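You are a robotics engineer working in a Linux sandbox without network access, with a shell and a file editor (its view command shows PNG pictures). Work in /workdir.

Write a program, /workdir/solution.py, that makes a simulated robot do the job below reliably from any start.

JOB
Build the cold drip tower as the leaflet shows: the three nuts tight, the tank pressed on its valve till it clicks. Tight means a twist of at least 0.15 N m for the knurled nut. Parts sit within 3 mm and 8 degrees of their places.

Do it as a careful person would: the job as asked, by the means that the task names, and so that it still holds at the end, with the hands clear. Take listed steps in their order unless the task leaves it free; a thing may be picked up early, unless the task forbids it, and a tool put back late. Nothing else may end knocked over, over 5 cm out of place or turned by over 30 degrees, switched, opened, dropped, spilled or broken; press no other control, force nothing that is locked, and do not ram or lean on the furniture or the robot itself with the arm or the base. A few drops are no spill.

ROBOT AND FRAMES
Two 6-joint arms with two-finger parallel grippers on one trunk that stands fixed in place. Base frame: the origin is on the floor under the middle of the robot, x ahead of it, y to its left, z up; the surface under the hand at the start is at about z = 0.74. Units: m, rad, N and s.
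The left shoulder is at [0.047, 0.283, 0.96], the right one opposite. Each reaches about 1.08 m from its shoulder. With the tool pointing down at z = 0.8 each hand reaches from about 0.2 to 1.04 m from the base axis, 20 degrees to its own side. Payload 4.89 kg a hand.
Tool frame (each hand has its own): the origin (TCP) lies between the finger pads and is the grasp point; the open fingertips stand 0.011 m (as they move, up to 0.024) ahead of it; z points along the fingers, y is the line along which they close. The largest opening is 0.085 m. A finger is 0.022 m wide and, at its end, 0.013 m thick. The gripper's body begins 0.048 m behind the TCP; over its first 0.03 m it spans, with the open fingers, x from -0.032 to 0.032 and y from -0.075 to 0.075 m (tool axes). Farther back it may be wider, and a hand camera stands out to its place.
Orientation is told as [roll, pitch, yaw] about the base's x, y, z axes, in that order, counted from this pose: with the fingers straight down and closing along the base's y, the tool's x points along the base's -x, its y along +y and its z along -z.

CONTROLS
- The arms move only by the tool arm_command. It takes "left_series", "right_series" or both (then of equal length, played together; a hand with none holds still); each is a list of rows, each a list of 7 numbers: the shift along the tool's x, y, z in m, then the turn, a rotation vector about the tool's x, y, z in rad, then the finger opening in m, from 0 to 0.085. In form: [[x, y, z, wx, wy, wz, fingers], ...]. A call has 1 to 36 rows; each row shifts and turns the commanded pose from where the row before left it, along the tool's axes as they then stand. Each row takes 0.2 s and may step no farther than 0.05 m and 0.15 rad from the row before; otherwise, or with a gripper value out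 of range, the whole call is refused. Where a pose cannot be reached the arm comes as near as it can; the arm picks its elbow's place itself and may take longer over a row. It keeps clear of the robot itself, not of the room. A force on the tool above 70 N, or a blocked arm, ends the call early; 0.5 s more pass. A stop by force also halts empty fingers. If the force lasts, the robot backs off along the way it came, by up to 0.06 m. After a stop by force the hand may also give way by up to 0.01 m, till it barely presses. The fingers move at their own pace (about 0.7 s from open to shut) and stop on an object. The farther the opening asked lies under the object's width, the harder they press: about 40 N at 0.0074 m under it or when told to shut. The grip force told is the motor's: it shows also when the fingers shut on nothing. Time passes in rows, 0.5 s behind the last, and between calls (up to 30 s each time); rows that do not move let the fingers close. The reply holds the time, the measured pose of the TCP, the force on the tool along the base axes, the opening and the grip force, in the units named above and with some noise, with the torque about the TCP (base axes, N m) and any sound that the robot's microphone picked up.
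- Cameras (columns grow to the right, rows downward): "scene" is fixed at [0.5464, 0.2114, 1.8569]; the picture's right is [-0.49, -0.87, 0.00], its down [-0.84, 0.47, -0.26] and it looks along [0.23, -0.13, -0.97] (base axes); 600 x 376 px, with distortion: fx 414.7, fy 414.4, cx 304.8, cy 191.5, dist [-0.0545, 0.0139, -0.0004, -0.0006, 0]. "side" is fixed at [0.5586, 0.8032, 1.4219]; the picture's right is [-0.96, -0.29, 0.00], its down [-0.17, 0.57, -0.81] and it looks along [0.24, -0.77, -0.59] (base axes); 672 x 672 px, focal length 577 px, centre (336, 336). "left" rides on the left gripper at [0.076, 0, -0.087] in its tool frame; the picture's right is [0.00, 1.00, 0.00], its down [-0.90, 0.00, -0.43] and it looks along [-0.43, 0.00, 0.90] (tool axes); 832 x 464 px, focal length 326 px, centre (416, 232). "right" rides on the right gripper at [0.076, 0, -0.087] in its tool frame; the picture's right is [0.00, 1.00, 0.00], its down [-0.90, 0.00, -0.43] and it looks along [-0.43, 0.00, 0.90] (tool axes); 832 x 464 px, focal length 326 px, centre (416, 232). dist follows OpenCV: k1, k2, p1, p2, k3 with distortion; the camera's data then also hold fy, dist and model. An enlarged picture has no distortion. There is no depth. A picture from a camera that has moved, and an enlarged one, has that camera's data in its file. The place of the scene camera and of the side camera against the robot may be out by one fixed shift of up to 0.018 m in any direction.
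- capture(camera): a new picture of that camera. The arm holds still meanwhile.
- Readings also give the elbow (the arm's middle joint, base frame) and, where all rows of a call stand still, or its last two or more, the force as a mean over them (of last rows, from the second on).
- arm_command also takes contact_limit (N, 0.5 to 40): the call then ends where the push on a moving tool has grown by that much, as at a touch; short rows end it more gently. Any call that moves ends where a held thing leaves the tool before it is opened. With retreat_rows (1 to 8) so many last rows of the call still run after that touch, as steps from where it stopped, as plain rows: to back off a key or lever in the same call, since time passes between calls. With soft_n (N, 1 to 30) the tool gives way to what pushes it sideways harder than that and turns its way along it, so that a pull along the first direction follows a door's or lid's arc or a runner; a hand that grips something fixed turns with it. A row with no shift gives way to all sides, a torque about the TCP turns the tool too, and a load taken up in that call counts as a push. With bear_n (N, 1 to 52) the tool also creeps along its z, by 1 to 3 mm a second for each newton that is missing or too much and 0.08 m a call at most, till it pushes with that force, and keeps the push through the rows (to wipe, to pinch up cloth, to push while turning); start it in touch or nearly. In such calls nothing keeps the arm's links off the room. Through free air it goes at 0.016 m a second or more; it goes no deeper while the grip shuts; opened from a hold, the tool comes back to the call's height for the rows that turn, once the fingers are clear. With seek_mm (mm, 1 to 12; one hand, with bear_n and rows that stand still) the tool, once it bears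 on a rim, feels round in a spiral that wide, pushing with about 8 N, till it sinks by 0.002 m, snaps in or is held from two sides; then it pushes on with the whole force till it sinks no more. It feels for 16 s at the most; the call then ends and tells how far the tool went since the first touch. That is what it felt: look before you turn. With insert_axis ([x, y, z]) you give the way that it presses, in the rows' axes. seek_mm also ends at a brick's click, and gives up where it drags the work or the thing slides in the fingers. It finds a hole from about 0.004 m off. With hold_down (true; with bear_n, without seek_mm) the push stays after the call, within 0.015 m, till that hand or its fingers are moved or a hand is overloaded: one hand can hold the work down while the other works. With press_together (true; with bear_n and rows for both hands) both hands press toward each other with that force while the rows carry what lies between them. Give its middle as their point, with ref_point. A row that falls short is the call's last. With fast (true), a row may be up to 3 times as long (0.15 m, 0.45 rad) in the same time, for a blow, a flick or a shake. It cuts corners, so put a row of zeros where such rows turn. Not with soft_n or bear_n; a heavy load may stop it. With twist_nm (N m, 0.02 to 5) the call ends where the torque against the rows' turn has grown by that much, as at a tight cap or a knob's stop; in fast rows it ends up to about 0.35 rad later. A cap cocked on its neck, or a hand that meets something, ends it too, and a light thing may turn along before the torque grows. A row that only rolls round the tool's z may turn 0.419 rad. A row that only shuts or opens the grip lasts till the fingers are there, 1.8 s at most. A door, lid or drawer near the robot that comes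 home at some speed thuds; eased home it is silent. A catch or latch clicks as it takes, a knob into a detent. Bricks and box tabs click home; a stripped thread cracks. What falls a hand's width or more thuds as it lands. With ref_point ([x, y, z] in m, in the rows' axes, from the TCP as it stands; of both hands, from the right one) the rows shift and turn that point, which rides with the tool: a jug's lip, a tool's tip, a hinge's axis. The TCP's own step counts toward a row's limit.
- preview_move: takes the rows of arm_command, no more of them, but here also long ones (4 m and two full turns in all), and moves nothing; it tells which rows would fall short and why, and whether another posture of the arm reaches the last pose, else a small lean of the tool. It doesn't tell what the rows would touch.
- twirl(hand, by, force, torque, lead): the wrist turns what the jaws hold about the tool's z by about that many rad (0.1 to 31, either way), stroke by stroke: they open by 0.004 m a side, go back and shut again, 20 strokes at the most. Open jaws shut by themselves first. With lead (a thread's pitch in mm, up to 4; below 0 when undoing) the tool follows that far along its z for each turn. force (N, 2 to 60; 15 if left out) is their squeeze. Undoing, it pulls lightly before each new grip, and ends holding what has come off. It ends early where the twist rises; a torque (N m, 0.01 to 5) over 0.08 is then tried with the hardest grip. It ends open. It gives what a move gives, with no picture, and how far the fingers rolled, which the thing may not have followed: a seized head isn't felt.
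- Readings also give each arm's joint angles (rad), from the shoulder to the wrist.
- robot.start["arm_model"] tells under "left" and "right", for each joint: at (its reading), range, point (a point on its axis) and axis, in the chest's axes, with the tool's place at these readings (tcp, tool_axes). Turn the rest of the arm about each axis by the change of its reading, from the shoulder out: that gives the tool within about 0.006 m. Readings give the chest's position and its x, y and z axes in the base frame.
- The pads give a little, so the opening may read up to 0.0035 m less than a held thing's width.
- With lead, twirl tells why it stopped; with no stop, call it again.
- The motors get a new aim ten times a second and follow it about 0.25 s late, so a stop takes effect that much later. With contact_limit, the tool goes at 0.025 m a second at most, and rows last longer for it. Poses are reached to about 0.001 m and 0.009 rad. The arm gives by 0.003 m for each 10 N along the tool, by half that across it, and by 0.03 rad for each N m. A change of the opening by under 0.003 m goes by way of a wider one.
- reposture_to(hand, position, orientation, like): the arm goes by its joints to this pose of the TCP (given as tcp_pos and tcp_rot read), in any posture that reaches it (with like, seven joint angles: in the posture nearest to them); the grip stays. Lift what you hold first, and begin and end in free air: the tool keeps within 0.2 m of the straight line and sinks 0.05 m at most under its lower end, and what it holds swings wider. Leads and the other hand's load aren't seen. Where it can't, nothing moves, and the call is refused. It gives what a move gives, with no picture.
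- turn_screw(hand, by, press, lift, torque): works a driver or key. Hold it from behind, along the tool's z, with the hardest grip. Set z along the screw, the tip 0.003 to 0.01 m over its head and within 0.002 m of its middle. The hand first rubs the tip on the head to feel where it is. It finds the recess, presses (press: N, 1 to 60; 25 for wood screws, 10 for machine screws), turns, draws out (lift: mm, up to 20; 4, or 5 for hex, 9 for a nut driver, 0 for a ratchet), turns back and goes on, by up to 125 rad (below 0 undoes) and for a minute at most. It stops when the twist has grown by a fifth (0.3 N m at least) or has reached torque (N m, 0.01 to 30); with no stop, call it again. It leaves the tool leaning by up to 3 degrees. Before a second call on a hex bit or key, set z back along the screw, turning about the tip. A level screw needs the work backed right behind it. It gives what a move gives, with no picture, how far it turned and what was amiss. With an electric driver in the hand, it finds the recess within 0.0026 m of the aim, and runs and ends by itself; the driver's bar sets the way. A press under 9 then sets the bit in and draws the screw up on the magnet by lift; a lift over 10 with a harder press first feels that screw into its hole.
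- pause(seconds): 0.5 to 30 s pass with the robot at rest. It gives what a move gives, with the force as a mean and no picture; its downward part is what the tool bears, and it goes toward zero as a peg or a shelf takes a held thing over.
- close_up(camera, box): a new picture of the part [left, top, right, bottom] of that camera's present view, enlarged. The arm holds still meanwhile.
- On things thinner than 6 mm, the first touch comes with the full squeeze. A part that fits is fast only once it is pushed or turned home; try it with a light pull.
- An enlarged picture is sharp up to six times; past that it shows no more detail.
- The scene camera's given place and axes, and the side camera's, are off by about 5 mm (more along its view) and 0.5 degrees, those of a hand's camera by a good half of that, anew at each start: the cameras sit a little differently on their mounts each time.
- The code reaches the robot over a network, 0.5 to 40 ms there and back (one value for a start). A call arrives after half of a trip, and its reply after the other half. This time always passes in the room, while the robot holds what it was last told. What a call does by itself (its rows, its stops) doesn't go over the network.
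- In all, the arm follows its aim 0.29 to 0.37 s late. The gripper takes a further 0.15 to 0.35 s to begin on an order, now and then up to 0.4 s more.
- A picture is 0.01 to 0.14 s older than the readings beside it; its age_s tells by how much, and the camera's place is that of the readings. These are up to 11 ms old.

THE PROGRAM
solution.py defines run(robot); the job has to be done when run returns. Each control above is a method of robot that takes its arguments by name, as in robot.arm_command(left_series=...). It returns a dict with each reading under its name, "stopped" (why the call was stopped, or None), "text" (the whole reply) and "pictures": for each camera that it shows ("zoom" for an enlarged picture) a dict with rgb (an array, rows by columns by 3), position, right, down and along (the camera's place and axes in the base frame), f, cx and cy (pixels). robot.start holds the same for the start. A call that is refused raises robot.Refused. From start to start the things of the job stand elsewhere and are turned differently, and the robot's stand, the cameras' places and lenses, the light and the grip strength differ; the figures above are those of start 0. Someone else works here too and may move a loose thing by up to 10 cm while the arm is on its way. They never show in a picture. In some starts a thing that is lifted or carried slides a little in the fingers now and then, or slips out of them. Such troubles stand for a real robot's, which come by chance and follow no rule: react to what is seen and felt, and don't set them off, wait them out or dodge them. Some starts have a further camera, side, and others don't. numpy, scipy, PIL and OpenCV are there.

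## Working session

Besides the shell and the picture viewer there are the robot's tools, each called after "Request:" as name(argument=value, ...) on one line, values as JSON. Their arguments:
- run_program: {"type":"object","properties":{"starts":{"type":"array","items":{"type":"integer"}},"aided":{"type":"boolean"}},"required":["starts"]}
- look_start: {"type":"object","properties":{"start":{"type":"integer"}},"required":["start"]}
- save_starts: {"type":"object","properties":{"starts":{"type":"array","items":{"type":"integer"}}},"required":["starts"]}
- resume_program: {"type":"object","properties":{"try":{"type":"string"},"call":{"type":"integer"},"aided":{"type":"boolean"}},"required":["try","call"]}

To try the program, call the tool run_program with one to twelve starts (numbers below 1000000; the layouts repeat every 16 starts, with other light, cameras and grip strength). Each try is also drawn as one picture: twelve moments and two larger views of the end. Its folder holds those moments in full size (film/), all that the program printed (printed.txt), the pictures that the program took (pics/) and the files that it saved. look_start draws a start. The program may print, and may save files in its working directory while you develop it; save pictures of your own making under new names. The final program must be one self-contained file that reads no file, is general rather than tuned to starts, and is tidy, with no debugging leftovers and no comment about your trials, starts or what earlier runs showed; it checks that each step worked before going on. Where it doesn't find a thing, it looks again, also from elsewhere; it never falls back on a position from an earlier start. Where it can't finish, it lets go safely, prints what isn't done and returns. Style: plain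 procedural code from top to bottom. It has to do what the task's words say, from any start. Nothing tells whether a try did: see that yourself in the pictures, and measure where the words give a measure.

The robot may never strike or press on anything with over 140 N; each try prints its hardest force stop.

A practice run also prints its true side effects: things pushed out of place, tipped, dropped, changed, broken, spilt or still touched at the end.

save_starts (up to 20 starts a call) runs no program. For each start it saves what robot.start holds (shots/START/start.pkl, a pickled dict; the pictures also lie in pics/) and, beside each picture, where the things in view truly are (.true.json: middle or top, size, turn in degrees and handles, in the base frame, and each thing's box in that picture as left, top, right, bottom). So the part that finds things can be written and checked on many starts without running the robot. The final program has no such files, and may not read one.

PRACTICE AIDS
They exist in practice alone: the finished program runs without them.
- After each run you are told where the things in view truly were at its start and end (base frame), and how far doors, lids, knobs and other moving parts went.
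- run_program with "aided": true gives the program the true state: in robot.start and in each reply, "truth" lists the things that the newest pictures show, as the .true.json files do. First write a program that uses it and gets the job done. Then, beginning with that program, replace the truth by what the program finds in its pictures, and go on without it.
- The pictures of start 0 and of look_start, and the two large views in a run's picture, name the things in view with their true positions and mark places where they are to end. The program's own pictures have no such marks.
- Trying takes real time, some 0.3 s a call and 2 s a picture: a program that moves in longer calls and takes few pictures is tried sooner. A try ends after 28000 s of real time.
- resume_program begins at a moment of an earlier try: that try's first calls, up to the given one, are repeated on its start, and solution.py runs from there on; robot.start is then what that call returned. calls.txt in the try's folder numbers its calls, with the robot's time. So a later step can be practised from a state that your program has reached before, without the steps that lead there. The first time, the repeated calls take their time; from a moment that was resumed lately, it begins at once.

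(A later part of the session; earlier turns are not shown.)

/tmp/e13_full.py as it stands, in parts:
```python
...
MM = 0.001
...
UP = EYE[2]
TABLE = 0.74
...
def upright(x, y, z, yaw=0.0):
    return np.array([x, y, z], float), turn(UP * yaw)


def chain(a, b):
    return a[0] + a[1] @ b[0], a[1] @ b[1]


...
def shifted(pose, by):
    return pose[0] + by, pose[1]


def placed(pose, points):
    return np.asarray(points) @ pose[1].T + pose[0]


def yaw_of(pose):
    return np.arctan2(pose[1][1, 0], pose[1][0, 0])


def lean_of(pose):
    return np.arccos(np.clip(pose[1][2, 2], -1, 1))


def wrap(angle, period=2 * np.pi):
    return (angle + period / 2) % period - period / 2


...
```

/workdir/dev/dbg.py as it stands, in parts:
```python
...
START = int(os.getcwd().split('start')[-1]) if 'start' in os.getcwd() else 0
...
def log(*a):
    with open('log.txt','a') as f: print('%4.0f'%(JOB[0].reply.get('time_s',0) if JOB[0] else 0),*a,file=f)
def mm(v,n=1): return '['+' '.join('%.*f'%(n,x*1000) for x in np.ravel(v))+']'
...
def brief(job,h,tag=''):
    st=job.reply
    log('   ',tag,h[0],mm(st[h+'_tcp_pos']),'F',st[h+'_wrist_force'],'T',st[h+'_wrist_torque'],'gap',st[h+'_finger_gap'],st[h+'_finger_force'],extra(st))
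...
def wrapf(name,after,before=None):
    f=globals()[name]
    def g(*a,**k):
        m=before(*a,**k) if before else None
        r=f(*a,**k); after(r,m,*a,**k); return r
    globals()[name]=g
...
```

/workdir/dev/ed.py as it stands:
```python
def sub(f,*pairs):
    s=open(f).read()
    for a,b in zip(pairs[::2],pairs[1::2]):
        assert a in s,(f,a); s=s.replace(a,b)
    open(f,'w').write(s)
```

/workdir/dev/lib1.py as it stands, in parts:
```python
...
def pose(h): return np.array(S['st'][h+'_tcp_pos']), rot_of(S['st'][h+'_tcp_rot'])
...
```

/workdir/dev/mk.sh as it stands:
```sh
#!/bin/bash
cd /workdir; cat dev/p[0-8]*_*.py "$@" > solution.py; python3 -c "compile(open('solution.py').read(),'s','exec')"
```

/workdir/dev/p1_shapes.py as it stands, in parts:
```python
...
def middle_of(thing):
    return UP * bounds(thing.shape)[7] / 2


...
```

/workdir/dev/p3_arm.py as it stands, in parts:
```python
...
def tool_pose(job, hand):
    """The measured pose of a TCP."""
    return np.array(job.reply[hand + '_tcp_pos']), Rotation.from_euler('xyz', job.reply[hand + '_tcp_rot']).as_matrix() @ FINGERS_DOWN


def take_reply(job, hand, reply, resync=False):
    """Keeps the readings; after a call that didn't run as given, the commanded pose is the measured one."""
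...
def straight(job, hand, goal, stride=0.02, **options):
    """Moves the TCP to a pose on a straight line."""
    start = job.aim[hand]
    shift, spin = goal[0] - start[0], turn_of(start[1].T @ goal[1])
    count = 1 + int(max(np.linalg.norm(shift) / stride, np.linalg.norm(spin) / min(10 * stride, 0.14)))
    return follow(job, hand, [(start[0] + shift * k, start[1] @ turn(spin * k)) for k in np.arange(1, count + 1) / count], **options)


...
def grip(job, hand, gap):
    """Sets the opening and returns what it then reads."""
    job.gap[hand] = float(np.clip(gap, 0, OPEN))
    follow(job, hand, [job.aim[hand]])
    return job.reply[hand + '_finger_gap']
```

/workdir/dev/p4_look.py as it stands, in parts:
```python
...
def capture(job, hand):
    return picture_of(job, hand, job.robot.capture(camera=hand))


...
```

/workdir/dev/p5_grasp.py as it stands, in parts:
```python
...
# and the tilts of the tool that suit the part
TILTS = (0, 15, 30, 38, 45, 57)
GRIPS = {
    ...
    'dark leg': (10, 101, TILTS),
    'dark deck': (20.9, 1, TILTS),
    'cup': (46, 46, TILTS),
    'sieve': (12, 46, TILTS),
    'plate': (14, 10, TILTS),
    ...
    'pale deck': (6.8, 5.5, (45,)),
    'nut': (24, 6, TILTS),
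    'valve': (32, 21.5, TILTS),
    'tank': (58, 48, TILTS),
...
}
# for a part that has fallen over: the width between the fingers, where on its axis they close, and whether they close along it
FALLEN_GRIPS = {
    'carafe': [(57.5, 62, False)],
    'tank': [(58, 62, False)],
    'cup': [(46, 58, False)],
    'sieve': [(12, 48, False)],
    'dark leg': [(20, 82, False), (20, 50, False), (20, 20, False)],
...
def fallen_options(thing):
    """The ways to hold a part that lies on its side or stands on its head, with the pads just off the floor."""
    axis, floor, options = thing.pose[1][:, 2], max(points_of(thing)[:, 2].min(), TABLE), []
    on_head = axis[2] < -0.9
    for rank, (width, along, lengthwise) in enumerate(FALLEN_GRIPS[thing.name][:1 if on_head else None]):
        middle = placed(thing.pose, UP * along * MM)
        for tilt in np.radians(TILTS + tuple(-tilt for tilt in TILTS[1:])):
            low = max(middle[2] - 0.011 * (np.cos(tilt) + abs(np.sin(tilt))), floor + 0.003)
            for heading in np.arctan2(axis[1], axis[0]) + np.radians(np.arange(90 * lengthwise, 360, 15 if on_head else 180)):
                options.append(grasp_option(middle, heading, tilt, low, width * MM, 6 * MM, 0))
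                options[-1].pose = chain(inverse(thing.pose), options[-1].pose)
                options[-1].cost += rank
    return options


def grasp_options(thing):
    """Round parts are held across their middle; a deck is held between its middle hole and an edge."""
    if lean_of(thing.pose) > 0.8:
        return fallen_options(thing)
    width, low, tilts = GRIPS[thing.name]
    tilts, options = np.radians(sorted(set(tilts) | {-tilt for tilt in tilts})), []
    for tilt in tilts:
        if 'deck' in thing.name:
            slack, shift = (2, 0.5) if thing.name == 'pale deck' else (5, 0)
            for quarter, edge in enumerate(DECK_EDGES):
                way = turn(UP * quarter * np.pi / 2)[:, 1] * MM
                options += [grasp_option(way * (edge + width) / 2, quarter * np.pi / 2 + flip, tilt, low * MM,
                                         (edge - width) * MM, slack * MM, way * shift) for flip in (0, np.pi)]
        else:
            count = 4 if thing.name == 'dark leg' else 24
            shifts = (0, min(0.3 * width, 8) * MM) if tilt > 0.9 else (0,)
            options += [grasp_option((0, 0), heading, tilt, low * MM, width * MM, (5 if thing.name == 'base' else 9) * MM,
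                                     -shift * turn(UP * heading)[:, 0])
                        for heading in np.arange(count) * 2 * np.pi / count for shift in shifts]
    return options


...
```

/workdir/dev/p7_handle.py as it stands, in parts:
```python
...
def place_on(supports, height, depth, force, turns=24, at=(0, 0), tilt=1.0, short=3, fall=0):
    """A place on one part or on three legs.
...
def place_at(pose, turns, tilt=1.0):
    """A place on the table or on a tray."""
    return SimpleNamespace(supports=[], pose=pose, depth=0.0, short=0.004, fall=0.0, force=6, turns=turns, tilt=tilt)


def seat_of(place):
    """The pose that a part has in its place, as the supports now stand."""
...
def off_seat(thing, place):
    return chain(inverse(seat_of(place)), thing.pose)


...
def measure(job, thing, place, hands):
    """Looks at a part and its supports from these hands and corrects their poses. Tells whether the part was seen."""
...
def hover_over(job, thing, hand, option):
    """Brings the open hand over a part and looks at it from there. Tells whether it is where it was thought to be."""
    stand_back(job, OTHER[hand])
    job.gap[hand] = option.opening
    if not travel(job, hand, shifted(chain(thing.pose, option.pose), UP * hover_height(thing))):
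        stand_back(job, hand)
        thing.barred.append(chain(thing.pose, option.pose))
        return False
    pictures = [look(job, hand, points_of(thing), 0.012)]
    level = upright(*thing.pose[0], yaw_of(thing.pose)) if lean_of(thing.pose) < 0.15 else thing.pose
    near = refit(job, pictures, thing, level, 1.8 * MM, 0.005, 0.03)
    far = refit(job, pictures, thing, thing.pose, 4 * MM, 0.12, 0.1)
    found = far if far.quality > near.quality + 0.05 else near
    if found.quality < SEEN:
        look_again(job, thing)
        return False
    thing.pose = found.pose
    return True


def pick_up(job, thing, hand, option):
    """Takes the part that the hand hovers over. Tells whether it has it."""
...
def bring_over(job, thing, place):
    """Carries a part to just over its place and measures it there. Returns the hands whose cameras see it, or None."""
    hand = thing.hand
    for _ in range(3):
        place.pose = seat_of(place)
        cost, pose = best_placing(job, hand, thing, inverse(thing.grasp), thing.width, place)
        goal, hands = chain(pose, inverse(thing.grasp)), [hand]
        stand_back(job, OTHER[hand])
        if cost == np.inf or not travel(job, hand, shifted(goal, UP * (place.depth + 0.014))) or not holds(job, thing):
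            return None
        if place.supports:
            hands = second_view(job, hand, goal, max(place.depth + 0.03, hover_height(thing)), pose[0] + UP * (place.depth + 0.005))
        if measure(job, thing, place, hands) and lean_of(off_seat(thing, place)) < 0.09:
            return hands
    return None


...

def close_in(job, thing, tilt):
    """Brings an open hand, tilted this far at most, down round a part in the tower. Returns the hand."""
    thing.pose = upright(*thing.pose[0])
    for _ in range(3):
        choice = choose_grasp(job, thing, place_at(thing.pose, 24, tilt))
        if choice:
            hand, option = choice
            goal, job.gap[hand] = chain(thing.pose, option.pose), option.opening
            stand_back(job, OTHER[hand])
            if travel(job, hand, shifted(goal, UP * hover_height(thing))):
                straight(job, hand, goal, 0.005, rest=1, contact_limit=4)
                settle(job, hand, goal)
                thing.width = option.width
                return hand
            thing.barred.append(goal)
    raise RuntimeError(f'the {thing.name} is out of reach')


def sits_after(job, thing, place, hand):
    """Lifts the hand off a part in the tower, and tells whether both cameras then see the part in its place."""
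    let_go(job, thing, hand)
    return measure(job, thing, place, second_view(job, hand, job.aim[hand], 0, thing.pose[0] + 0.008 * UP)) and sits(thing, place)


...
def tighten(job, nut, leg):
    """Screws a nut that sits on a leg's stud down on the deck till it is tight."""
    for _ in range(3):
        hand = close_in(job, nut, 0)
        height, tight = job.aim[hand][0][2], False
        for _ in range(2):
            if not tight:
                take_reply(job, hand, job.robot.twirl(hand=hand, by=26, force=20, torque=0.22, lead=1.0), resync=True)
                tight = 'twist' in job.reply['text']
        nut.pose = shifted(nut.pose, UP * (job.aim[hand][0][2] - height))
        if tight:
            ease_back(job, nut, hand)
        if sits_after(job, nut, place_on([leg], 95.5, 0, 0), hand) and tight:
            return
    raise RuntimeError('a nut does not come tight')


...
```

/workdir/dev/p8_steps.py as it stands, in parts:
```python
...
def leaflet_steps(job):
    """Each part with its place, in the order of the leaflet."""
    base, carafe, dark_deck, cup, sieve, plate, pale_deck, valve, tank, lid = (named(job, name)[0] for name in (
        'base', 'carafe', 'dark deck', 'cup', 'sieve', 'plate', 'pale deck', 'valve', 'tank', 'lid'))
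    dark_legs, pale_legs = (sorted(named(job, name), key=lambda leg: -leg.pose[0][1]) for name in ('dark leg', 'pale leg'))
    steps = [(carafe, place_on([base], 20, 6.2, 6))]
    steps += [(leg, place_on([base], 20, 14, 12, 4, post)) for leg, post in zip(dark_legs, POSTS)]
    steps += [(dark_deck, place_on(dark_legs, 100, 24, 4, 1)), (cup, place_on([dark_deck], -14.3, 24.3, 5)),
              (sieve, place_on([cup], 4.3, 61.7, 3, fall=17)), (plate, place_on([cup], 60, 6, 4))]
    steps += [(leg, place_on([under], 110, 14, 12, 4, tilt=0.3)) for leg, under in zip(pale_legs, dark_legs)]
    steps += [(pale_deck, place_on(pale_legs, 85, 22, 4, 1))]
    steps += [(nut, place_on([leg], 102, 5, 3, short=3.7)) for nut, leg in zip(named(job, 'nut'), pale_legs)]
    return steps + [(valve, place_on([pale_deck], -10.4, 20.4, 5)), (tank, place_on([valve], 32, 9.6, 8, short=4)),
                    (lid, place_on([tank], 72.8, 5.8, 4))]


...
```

```bash
cd /workdir && python3 - <<'EOF'
exec(open('/workdir/dev/ed.py').read())
sub('dev/p7_handle.py','''    thing.pose = found.pose
    return True


def pick_up''','''    ray, sunk = placed(found.pose, middle_of(thing)) - pictures[0]['camera'][0], thing.pose[0][2] - found.pose[0][2]
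    thing.pose = shifted(found.pose, ray * sunk / ray[2] * (abs(sunk) < 3.5 * MM))  # one view says little about depth
    return True


def pick_up''',
'''    return SimpleNamespace(supports=[], pose=pose, depth=0.0, short=0.004, fall=0.0,''','''    return SimpleNamespace(supports=[], pose=pose, depth=0.0, short=0.015, fall=0.0,''',
'''    hand = thing.hand
    for _ in range(3):
        place.pose = seat_of(place)''','''    hand = thing.hand
    for attempt in range(3):
        place.pose = seat_of(place)''',
'''        if measure(job, thing, place, hands) and lean_of(off_seat(thing, place)) < 0.09:
            return hands
''','''        if measure(job, thing, place, hands) and lean_of(off_seat(thing, place)) < 0.09 or attempt == 2 and not place.supports:
            return hands
''',
'''def close_in(job, thing, tilt):
    """Brings an open hand, tilted this far at most, down round a part in the tower. Returns the hand."""''',
'''def close_in(job, thing, tilt, higher=0.0):
    """Brings an open hand, tilted this far at most, down round a part in the tower. Returns the hand."""''',
'''            goal, job.gap[hand] = chain(thing.pose, option.pose), option.opening
''','''            goal, job.gap[hand] = shifted(chain(thing.pose, option.pose), UP * higher), option.opening
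''',
'''        hand = close_in(job, nut, 0)
        height, tight = job.aim[hand][0][2], False
        for _ in range(2):''','''        hand = close_in(job, nut, 0, 3.5 * MM)
        height, tight = job.aim[hand][0][2], False
        for _ in range(3):''')
sub('dev/p5_grasp.py','TILTS = (0, 15, 30, 38, 45, 57)','TILTS = (0, 15, 30, 38, 45, 50, 57)',
"'dark deck': (20.9, 1, TILTS)","'dark deck': (20.9, -5, TILTS)",
"'sieve': (12, 46, TILTS)","'sieve': (12, 41, TILTS)",
"'nut': (24, 6, TILTS)","'nut': (24, 2.5, TILTS)",
"'valve': (32, 21.5, TILTS)","'valve': (32, 17, TILTS)",
'''where on its axis they close, and whether they close along it''','''where on its axis they close, and the hand's heading against that axis''',
''', False)''',', 0)',
"'nut': [(24, 18, 0), (16, 8, True)],","'nut': [(24, 18, 0), (16, 8, 90), (21, 8, 75), (24, 8, 60), (26, 12, 15), (26, 10, 30), (26, 9, 45)],",
"for rank, (width, along, lengthwise) in enumerate(FALLEN_GRIPS[thing.name][:1 if on_head else None]):\n        middle = placed(thing.pose, UP * along * MM)\n",
"for rank, (width, along, skew) in enumerate(FALLEN_GRIPS[thing.name][:1 if on_head else None]):\n        middle = placed(thing.pose, UP * along * MM)\n        headings = np.arange(0, 360, 15) if on_head else np.unique(np.array([skew, -skew, 180 + skew, 180 - skew]) % 360)\n",
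"np.radians(np.arange(90 * lengthwise, 360, 15 if on_head else 180))","np.radians(headings)",
'''    tilts, options = np.radians(sorted(set(tilts) | {-tilt for tilt in tilts})), []
''','''    low = max(low, 1.5) if thing.pose[0][2] < TABLE + 0.015 else low
    tilts, options = np.radians(sorted(set(tilts) | {-tilt for tilt in tilts})), []
''')
sub('dev/p8_steps.py','61.7, 3, fall=17','61.7, 3, fall=22','place_on([pale_deck], -10.4, 20.4, 5)','place_on([pale_deck], -10.4, 20.4, 5, fall=5)')
EOF
cat dev/t19.py dev/t16.py; grep -n "lower\|=> True \(valve\|sieve\)" runs/027_start16[01]/log.txt | grep -B1 "valve\|sieve" | cut -c1-160
```

```text
# dry recovery: python3 dev/t19.py run name nth trials seed
import sys,os,json,glob,pickle
run_,name,nth,N,seed=sys.argv[1],sys.argv[2],int(sys.argv[3]),int(sys.argv[4]),int(sys.argv[5])
sys.argv=['x','%d'%(900+seed)]
exec(open('/workdir/dev/t17.py').read().split('run(Fake())')[0])
def dump_state(*a): pass
def measure(*a): return True
def look(*a,**k): return None
def refit(job,p,t,pose,*a): return SimpleNamespace(pose=pose,quality=0.9,marks=[])
EV=[]
_m=move
def move(job,thing,place):
    r=_m(job,thing,place)
    if r: EV.append('P' if place.supports else ('L' if lean_of(place.pose)>1 else 'U'))
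    return r
rng=np.random.default_rng(seed)
def load():
    n=[int(l.split()[2]) for l in open(f'/workdir/runs/{run_}/log.txt') if 'STATE' in l and l.strip().endswith(name)][nth]
    job=SimpleNamespace(**pickle.load(open(f'/workdir/runs/{run_}/state{n:04d}.pkl','rb')))
    job.robot=Counter(Fake()); job.reply=job.robot.start; job.aim={h:tool_pose(job,h) for h in SIDE}; job.leaflet=1.03; JOB[0]=job
    job.table_room,job.tray_room=job.table_room[-len(GRID):],job.tray_room[-len(GRID):]
    for t in job.things: t.shape=SHAPES[t.name]
    return job
for k in range(N):
    job=load(); steps=leaflet_steps(job); thing,place=[s for s in steps if not s[0].built][0]
    while True:
        lean=rng.choice(LYING[thing.name]); yaw=rng.uniform(0,6.28); at=np.array([rng.uniform(0.63,1.0),rng.uniform(-0.45,0.3),TABLE])
        thing.pose=shifted(resting(thing,np.radians(lean),yaw),at)
        if parts_distance(job,points_of(thing),[thing]).min()>0.004 and points_of(thing)[:,0].min()>0.6: break
    EV.clear(); t0=time.process_time(); ok=False; gap=parts_distance(job,points_of(thing),[thing]).min(); d=np.linalg.norm((at-job.site[0])[:2])
    for attempt in range(4):
        if move(job,thing,place): ok=True; break
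        if attempt==3 or not set_aside(job,thing): break
    print(thing.name,lean,'%3.0f'%np.degrees(yaw),at[:2].round(2),'gap %.3f site %.2f'%(gap,d),''.join(EV),'OK' if ok else 'FAIL','%.0fs'%(time.process_time()-t0),flush=True)
exec(open('/workdir/dev/t15.py').read().split("if __name__=='__main__':\n  out={}\n  for s in map")[0])
for s in map(int,sys.argv[1:]):
    pics=old_survey(s); job=mkjob(pics)
    for t,(k,q) in zip(job.things,pickle.load(open(f'/tmp/found{s}.pkl','rb'))):
        c=[p for n,p in truths(s) if n==k]; t.pose=c[0] if k in('plate','sieve') else q; t.built=False; t.barred=[]
        if 'leg' in k: t.pose=upright(*q[0],-np.pi/2)
    map_ground(job,pics); t0=time.process_time()
    steps=leaflet_steps(job); site,aw=choose_site(job,steps)
    print(s,(site[0]*1000).round(),[(t.name,*(t.pose[0][:2]*1000).round().astype(int).tolist()) for t in aw],'%.0fs'%(time.process_time()-t0))
runs/027_start160/log.txt:79: 436   lower [0.6 -0.0 18.8] from [-0.1 0.2 64.1] F [0.2, 0.5, -0.9] free
runs/027_start160/log.txt:81: 439   => True sieve [773.8 79.9 848.4] y-2.0 l0.4 seat [0.2 -0.4 -0.0]
--
runs/027_start160/log.txt:196:1438   lower [0.5 -0.1 -0.2] from [0.2 -0.3 22.1] F [-0.7, 0.6, 0.4] stop
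runs/027_start160/log.txt:198:1441   => True valve [771.1 79.4 944.8] y45.5 l0.5 seat [0.3 -0.6 0.0]
--
runs/027_start161/log.txt:72: 437   lower [-0.3 -1.6 16.0] from [0.3 0.4 64.8] F [0.3, 0.3, 0.0] free
runs/027_start161/log.txt:74: 440   => True sieve [734.9 -3.4 849.0] y14.6 l0.3 seat [-0.7 -0.3 0.4]
--
runs/027_start161/log.txt:193:1493   lower [-0.5 1.6 0.1] from [0.0 -0.4 22.6] F [0.2, -0.3, 0.1] stop
runs/027_start161/log.txt:195:1496   => True valve [734.5 -3.9 944.7] y-15.3 l0.6 seat [-0.4 1.6 -0.2]
```

```bash
cd /workdir && cat > dev/x1.py <<'EOF'


def yaws(job):
    tr=job.robot.capture(camera='scene').get('truth',[])
    return ' '.join('%s%.0f:%.0f'%(t['name'][0]+t['name'].split()[-1][0],t['centre'][1]*1000,t['yaw']) for t in tr if any(k in t['name'] for k in ('leg','nut','pale deck')))
NUTS=[0]
def tighten(job,nut,leg):
    variant=(NUTS[0]+START)%3; NUTS[0]+=1
    log('== TIGHTEN variant',variant,'leg y',mm(leg.pose[0][1],0),yaws(job))
    for _ in range(3):
        hand=close_in(job,nut,0,3.5*MM); height,tight=job.aim[hand][0][2],False
        def twirl(by,torque,force=20):
            take_reply(job,hand,job.robot.twirl(hand=hand,by=by,force=force,torque=torque,lead=1.0),resync=True); log('   twirl',torque,yaws(job))
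            return 'twist' in job.reply['text']
        def roll(angle,**k):
            y0=yaw_of(tool_pose(job,hand)); straight(job,hand,chain(job.aim[hand],upright(0,0,0,angle)),0.002,rest=2,**k)
            brief(job,hand,'rolled %.1f'%np.degrees(wrap(yaw_of(tool_pose(job,hand))-y0))); log('   ',yaws(job))
        for _ in range(3):
            if not tight: tight=twirl(26,0.04 if variant<2 else 0.17)
        if tight and variant<2:
            grip(job,hand,0.013); brief(job,hand,'grip'); roll(-0.2,twist_nm=0.04)
            if variant==1:
                roll(0.7,twist_nm=0.2,bear_n=15)
                grip(job,hand,0.034); log('   open',yaws(job))
            tight=twirl(10,0.2)
        nut.pose = shifted(nut.pose, UP * (job.aim[hand][0][2] - height))
        if sits_after(job, nut, place_on([leg], 95.5, 0, 0), hand) and tight:
            log('  => tight',yaws(job)); return
    raise RuntimeError('a nut does not come tight')
wrapf('press_home',lambda r,m,job,t,p:log('  clicked',job.clicked))
EOF
dev/mk.sh dev/dbg.py dev/x1.py && sed -n 1,40p dev/t17.py | cut -c1-220 | head -30; timeout 500 python3 dev/t17.py 7 /workdir/runs/027_start163/survey.pkl 2>&1 | tail -22
```

```text
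# dry run with the survey replaced by stored poses and all fits succeeding
import sys,os,json,glob,pickle
s=int(sys.argv[1]); os.makedirs('/tmp/f_start%d'%s,exist_ok=True); os.chdir('/tmp/f_start%d'%s); open('log.txt','w')
src=open('/workdir/dev/t6.py').read().split('for v in')[0]; exec(src)
V=pickle.load(open(sys.argv[2],'rb')) if len(sys.argv)>2 else None
def survey(job):
    JOB[0]=job
    pics=take_round(job)
    for t,(k,q) in zip(job.things,V['things']): t.pose=q
    job.table_room,job.tray_room=V['table_room'],V['tray_room']
def fit(pictures,shape,pose,*a,**k): return SimpleNamespace(pose=pose,quality=0.9,marks=[])
_ac=Fake.arm_command
def ac(s,**k):
    job=JOB[0]
    for h in SIDE:
        rows=k.get(h+'_series')
        if rows and 'contact_limit' in k and STOP[0] is not None: k[h+'_series']=[list(np.array(STOP[0])/36)+[0,0,0,rows[0][6]]]*36
    r=_ac(s,**k)
    for h in SIDE:
        if k.get(h+'_series') and WID[0] and WID[0][0]==h and r[h+'_finger_gap']<WID[0][1]: r[h+'_finger_gap']=WID[0][1]-0.002
    return r
STOP=[None];WID=[None];Fake.arm_command=ac
_pu=pick_up
def pick_up(job,thing,hand,o): WID[0]=(hand,o.width); return _pu(job,thing,hand,o)
def lower(job,thing,place): straight(job,thing.hand,shifted(job.aim[thing.hand],-UP*(thing.pose[0][2]-seat_of(place)[0][2]))); return 0
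_lg=let_go
def let_go(job,thing,h): WID[0]=None; _lg(job,thing,h)
Fake.twirl=lambda s,**k: dict(s.now,text='twist')
run(Fake()); os.system("grep -v 'meas[0-9]\\|lower\\|=> True' log.txt | cut -c1-110")
 499     grip l [828.1 68.0 1001.8] F [0.3, -0.7, 1.1] T [-0.01, -0.02, 0.01] gap 0.013 0.0 []
 502     rolled 11.5 l [828.1 68.0 1001.8] F [0.3, -0.7, 1.1] T [-0.01, -0.02, 0.01] gap 0.013 0.0 []
 502     
 511     rolled -40.1 l [828.1 68.0 1001.8] F [0.3, -0.7, 1.1] T [-0.01, -0.02, 0.01] gap 0.013 0.0 []
 511     
 512    open 
 512    twirl 0.2 
 522 END cpu 27
The base is in place.
The carafe is in place.
The dark leg is in place.
The dark leg is in place.
The dark leg is in place.
The dark deck is in place.
The cup is in place.
The sieve is in place.
The plate is in place.
The pale leg is in place.
The pale leg is in place.
The pale leg is in place.
The pale deck is in place.
Stopped: a nut does not come tight. Not in place: tank, lid, valve, nut, nut, nut
```

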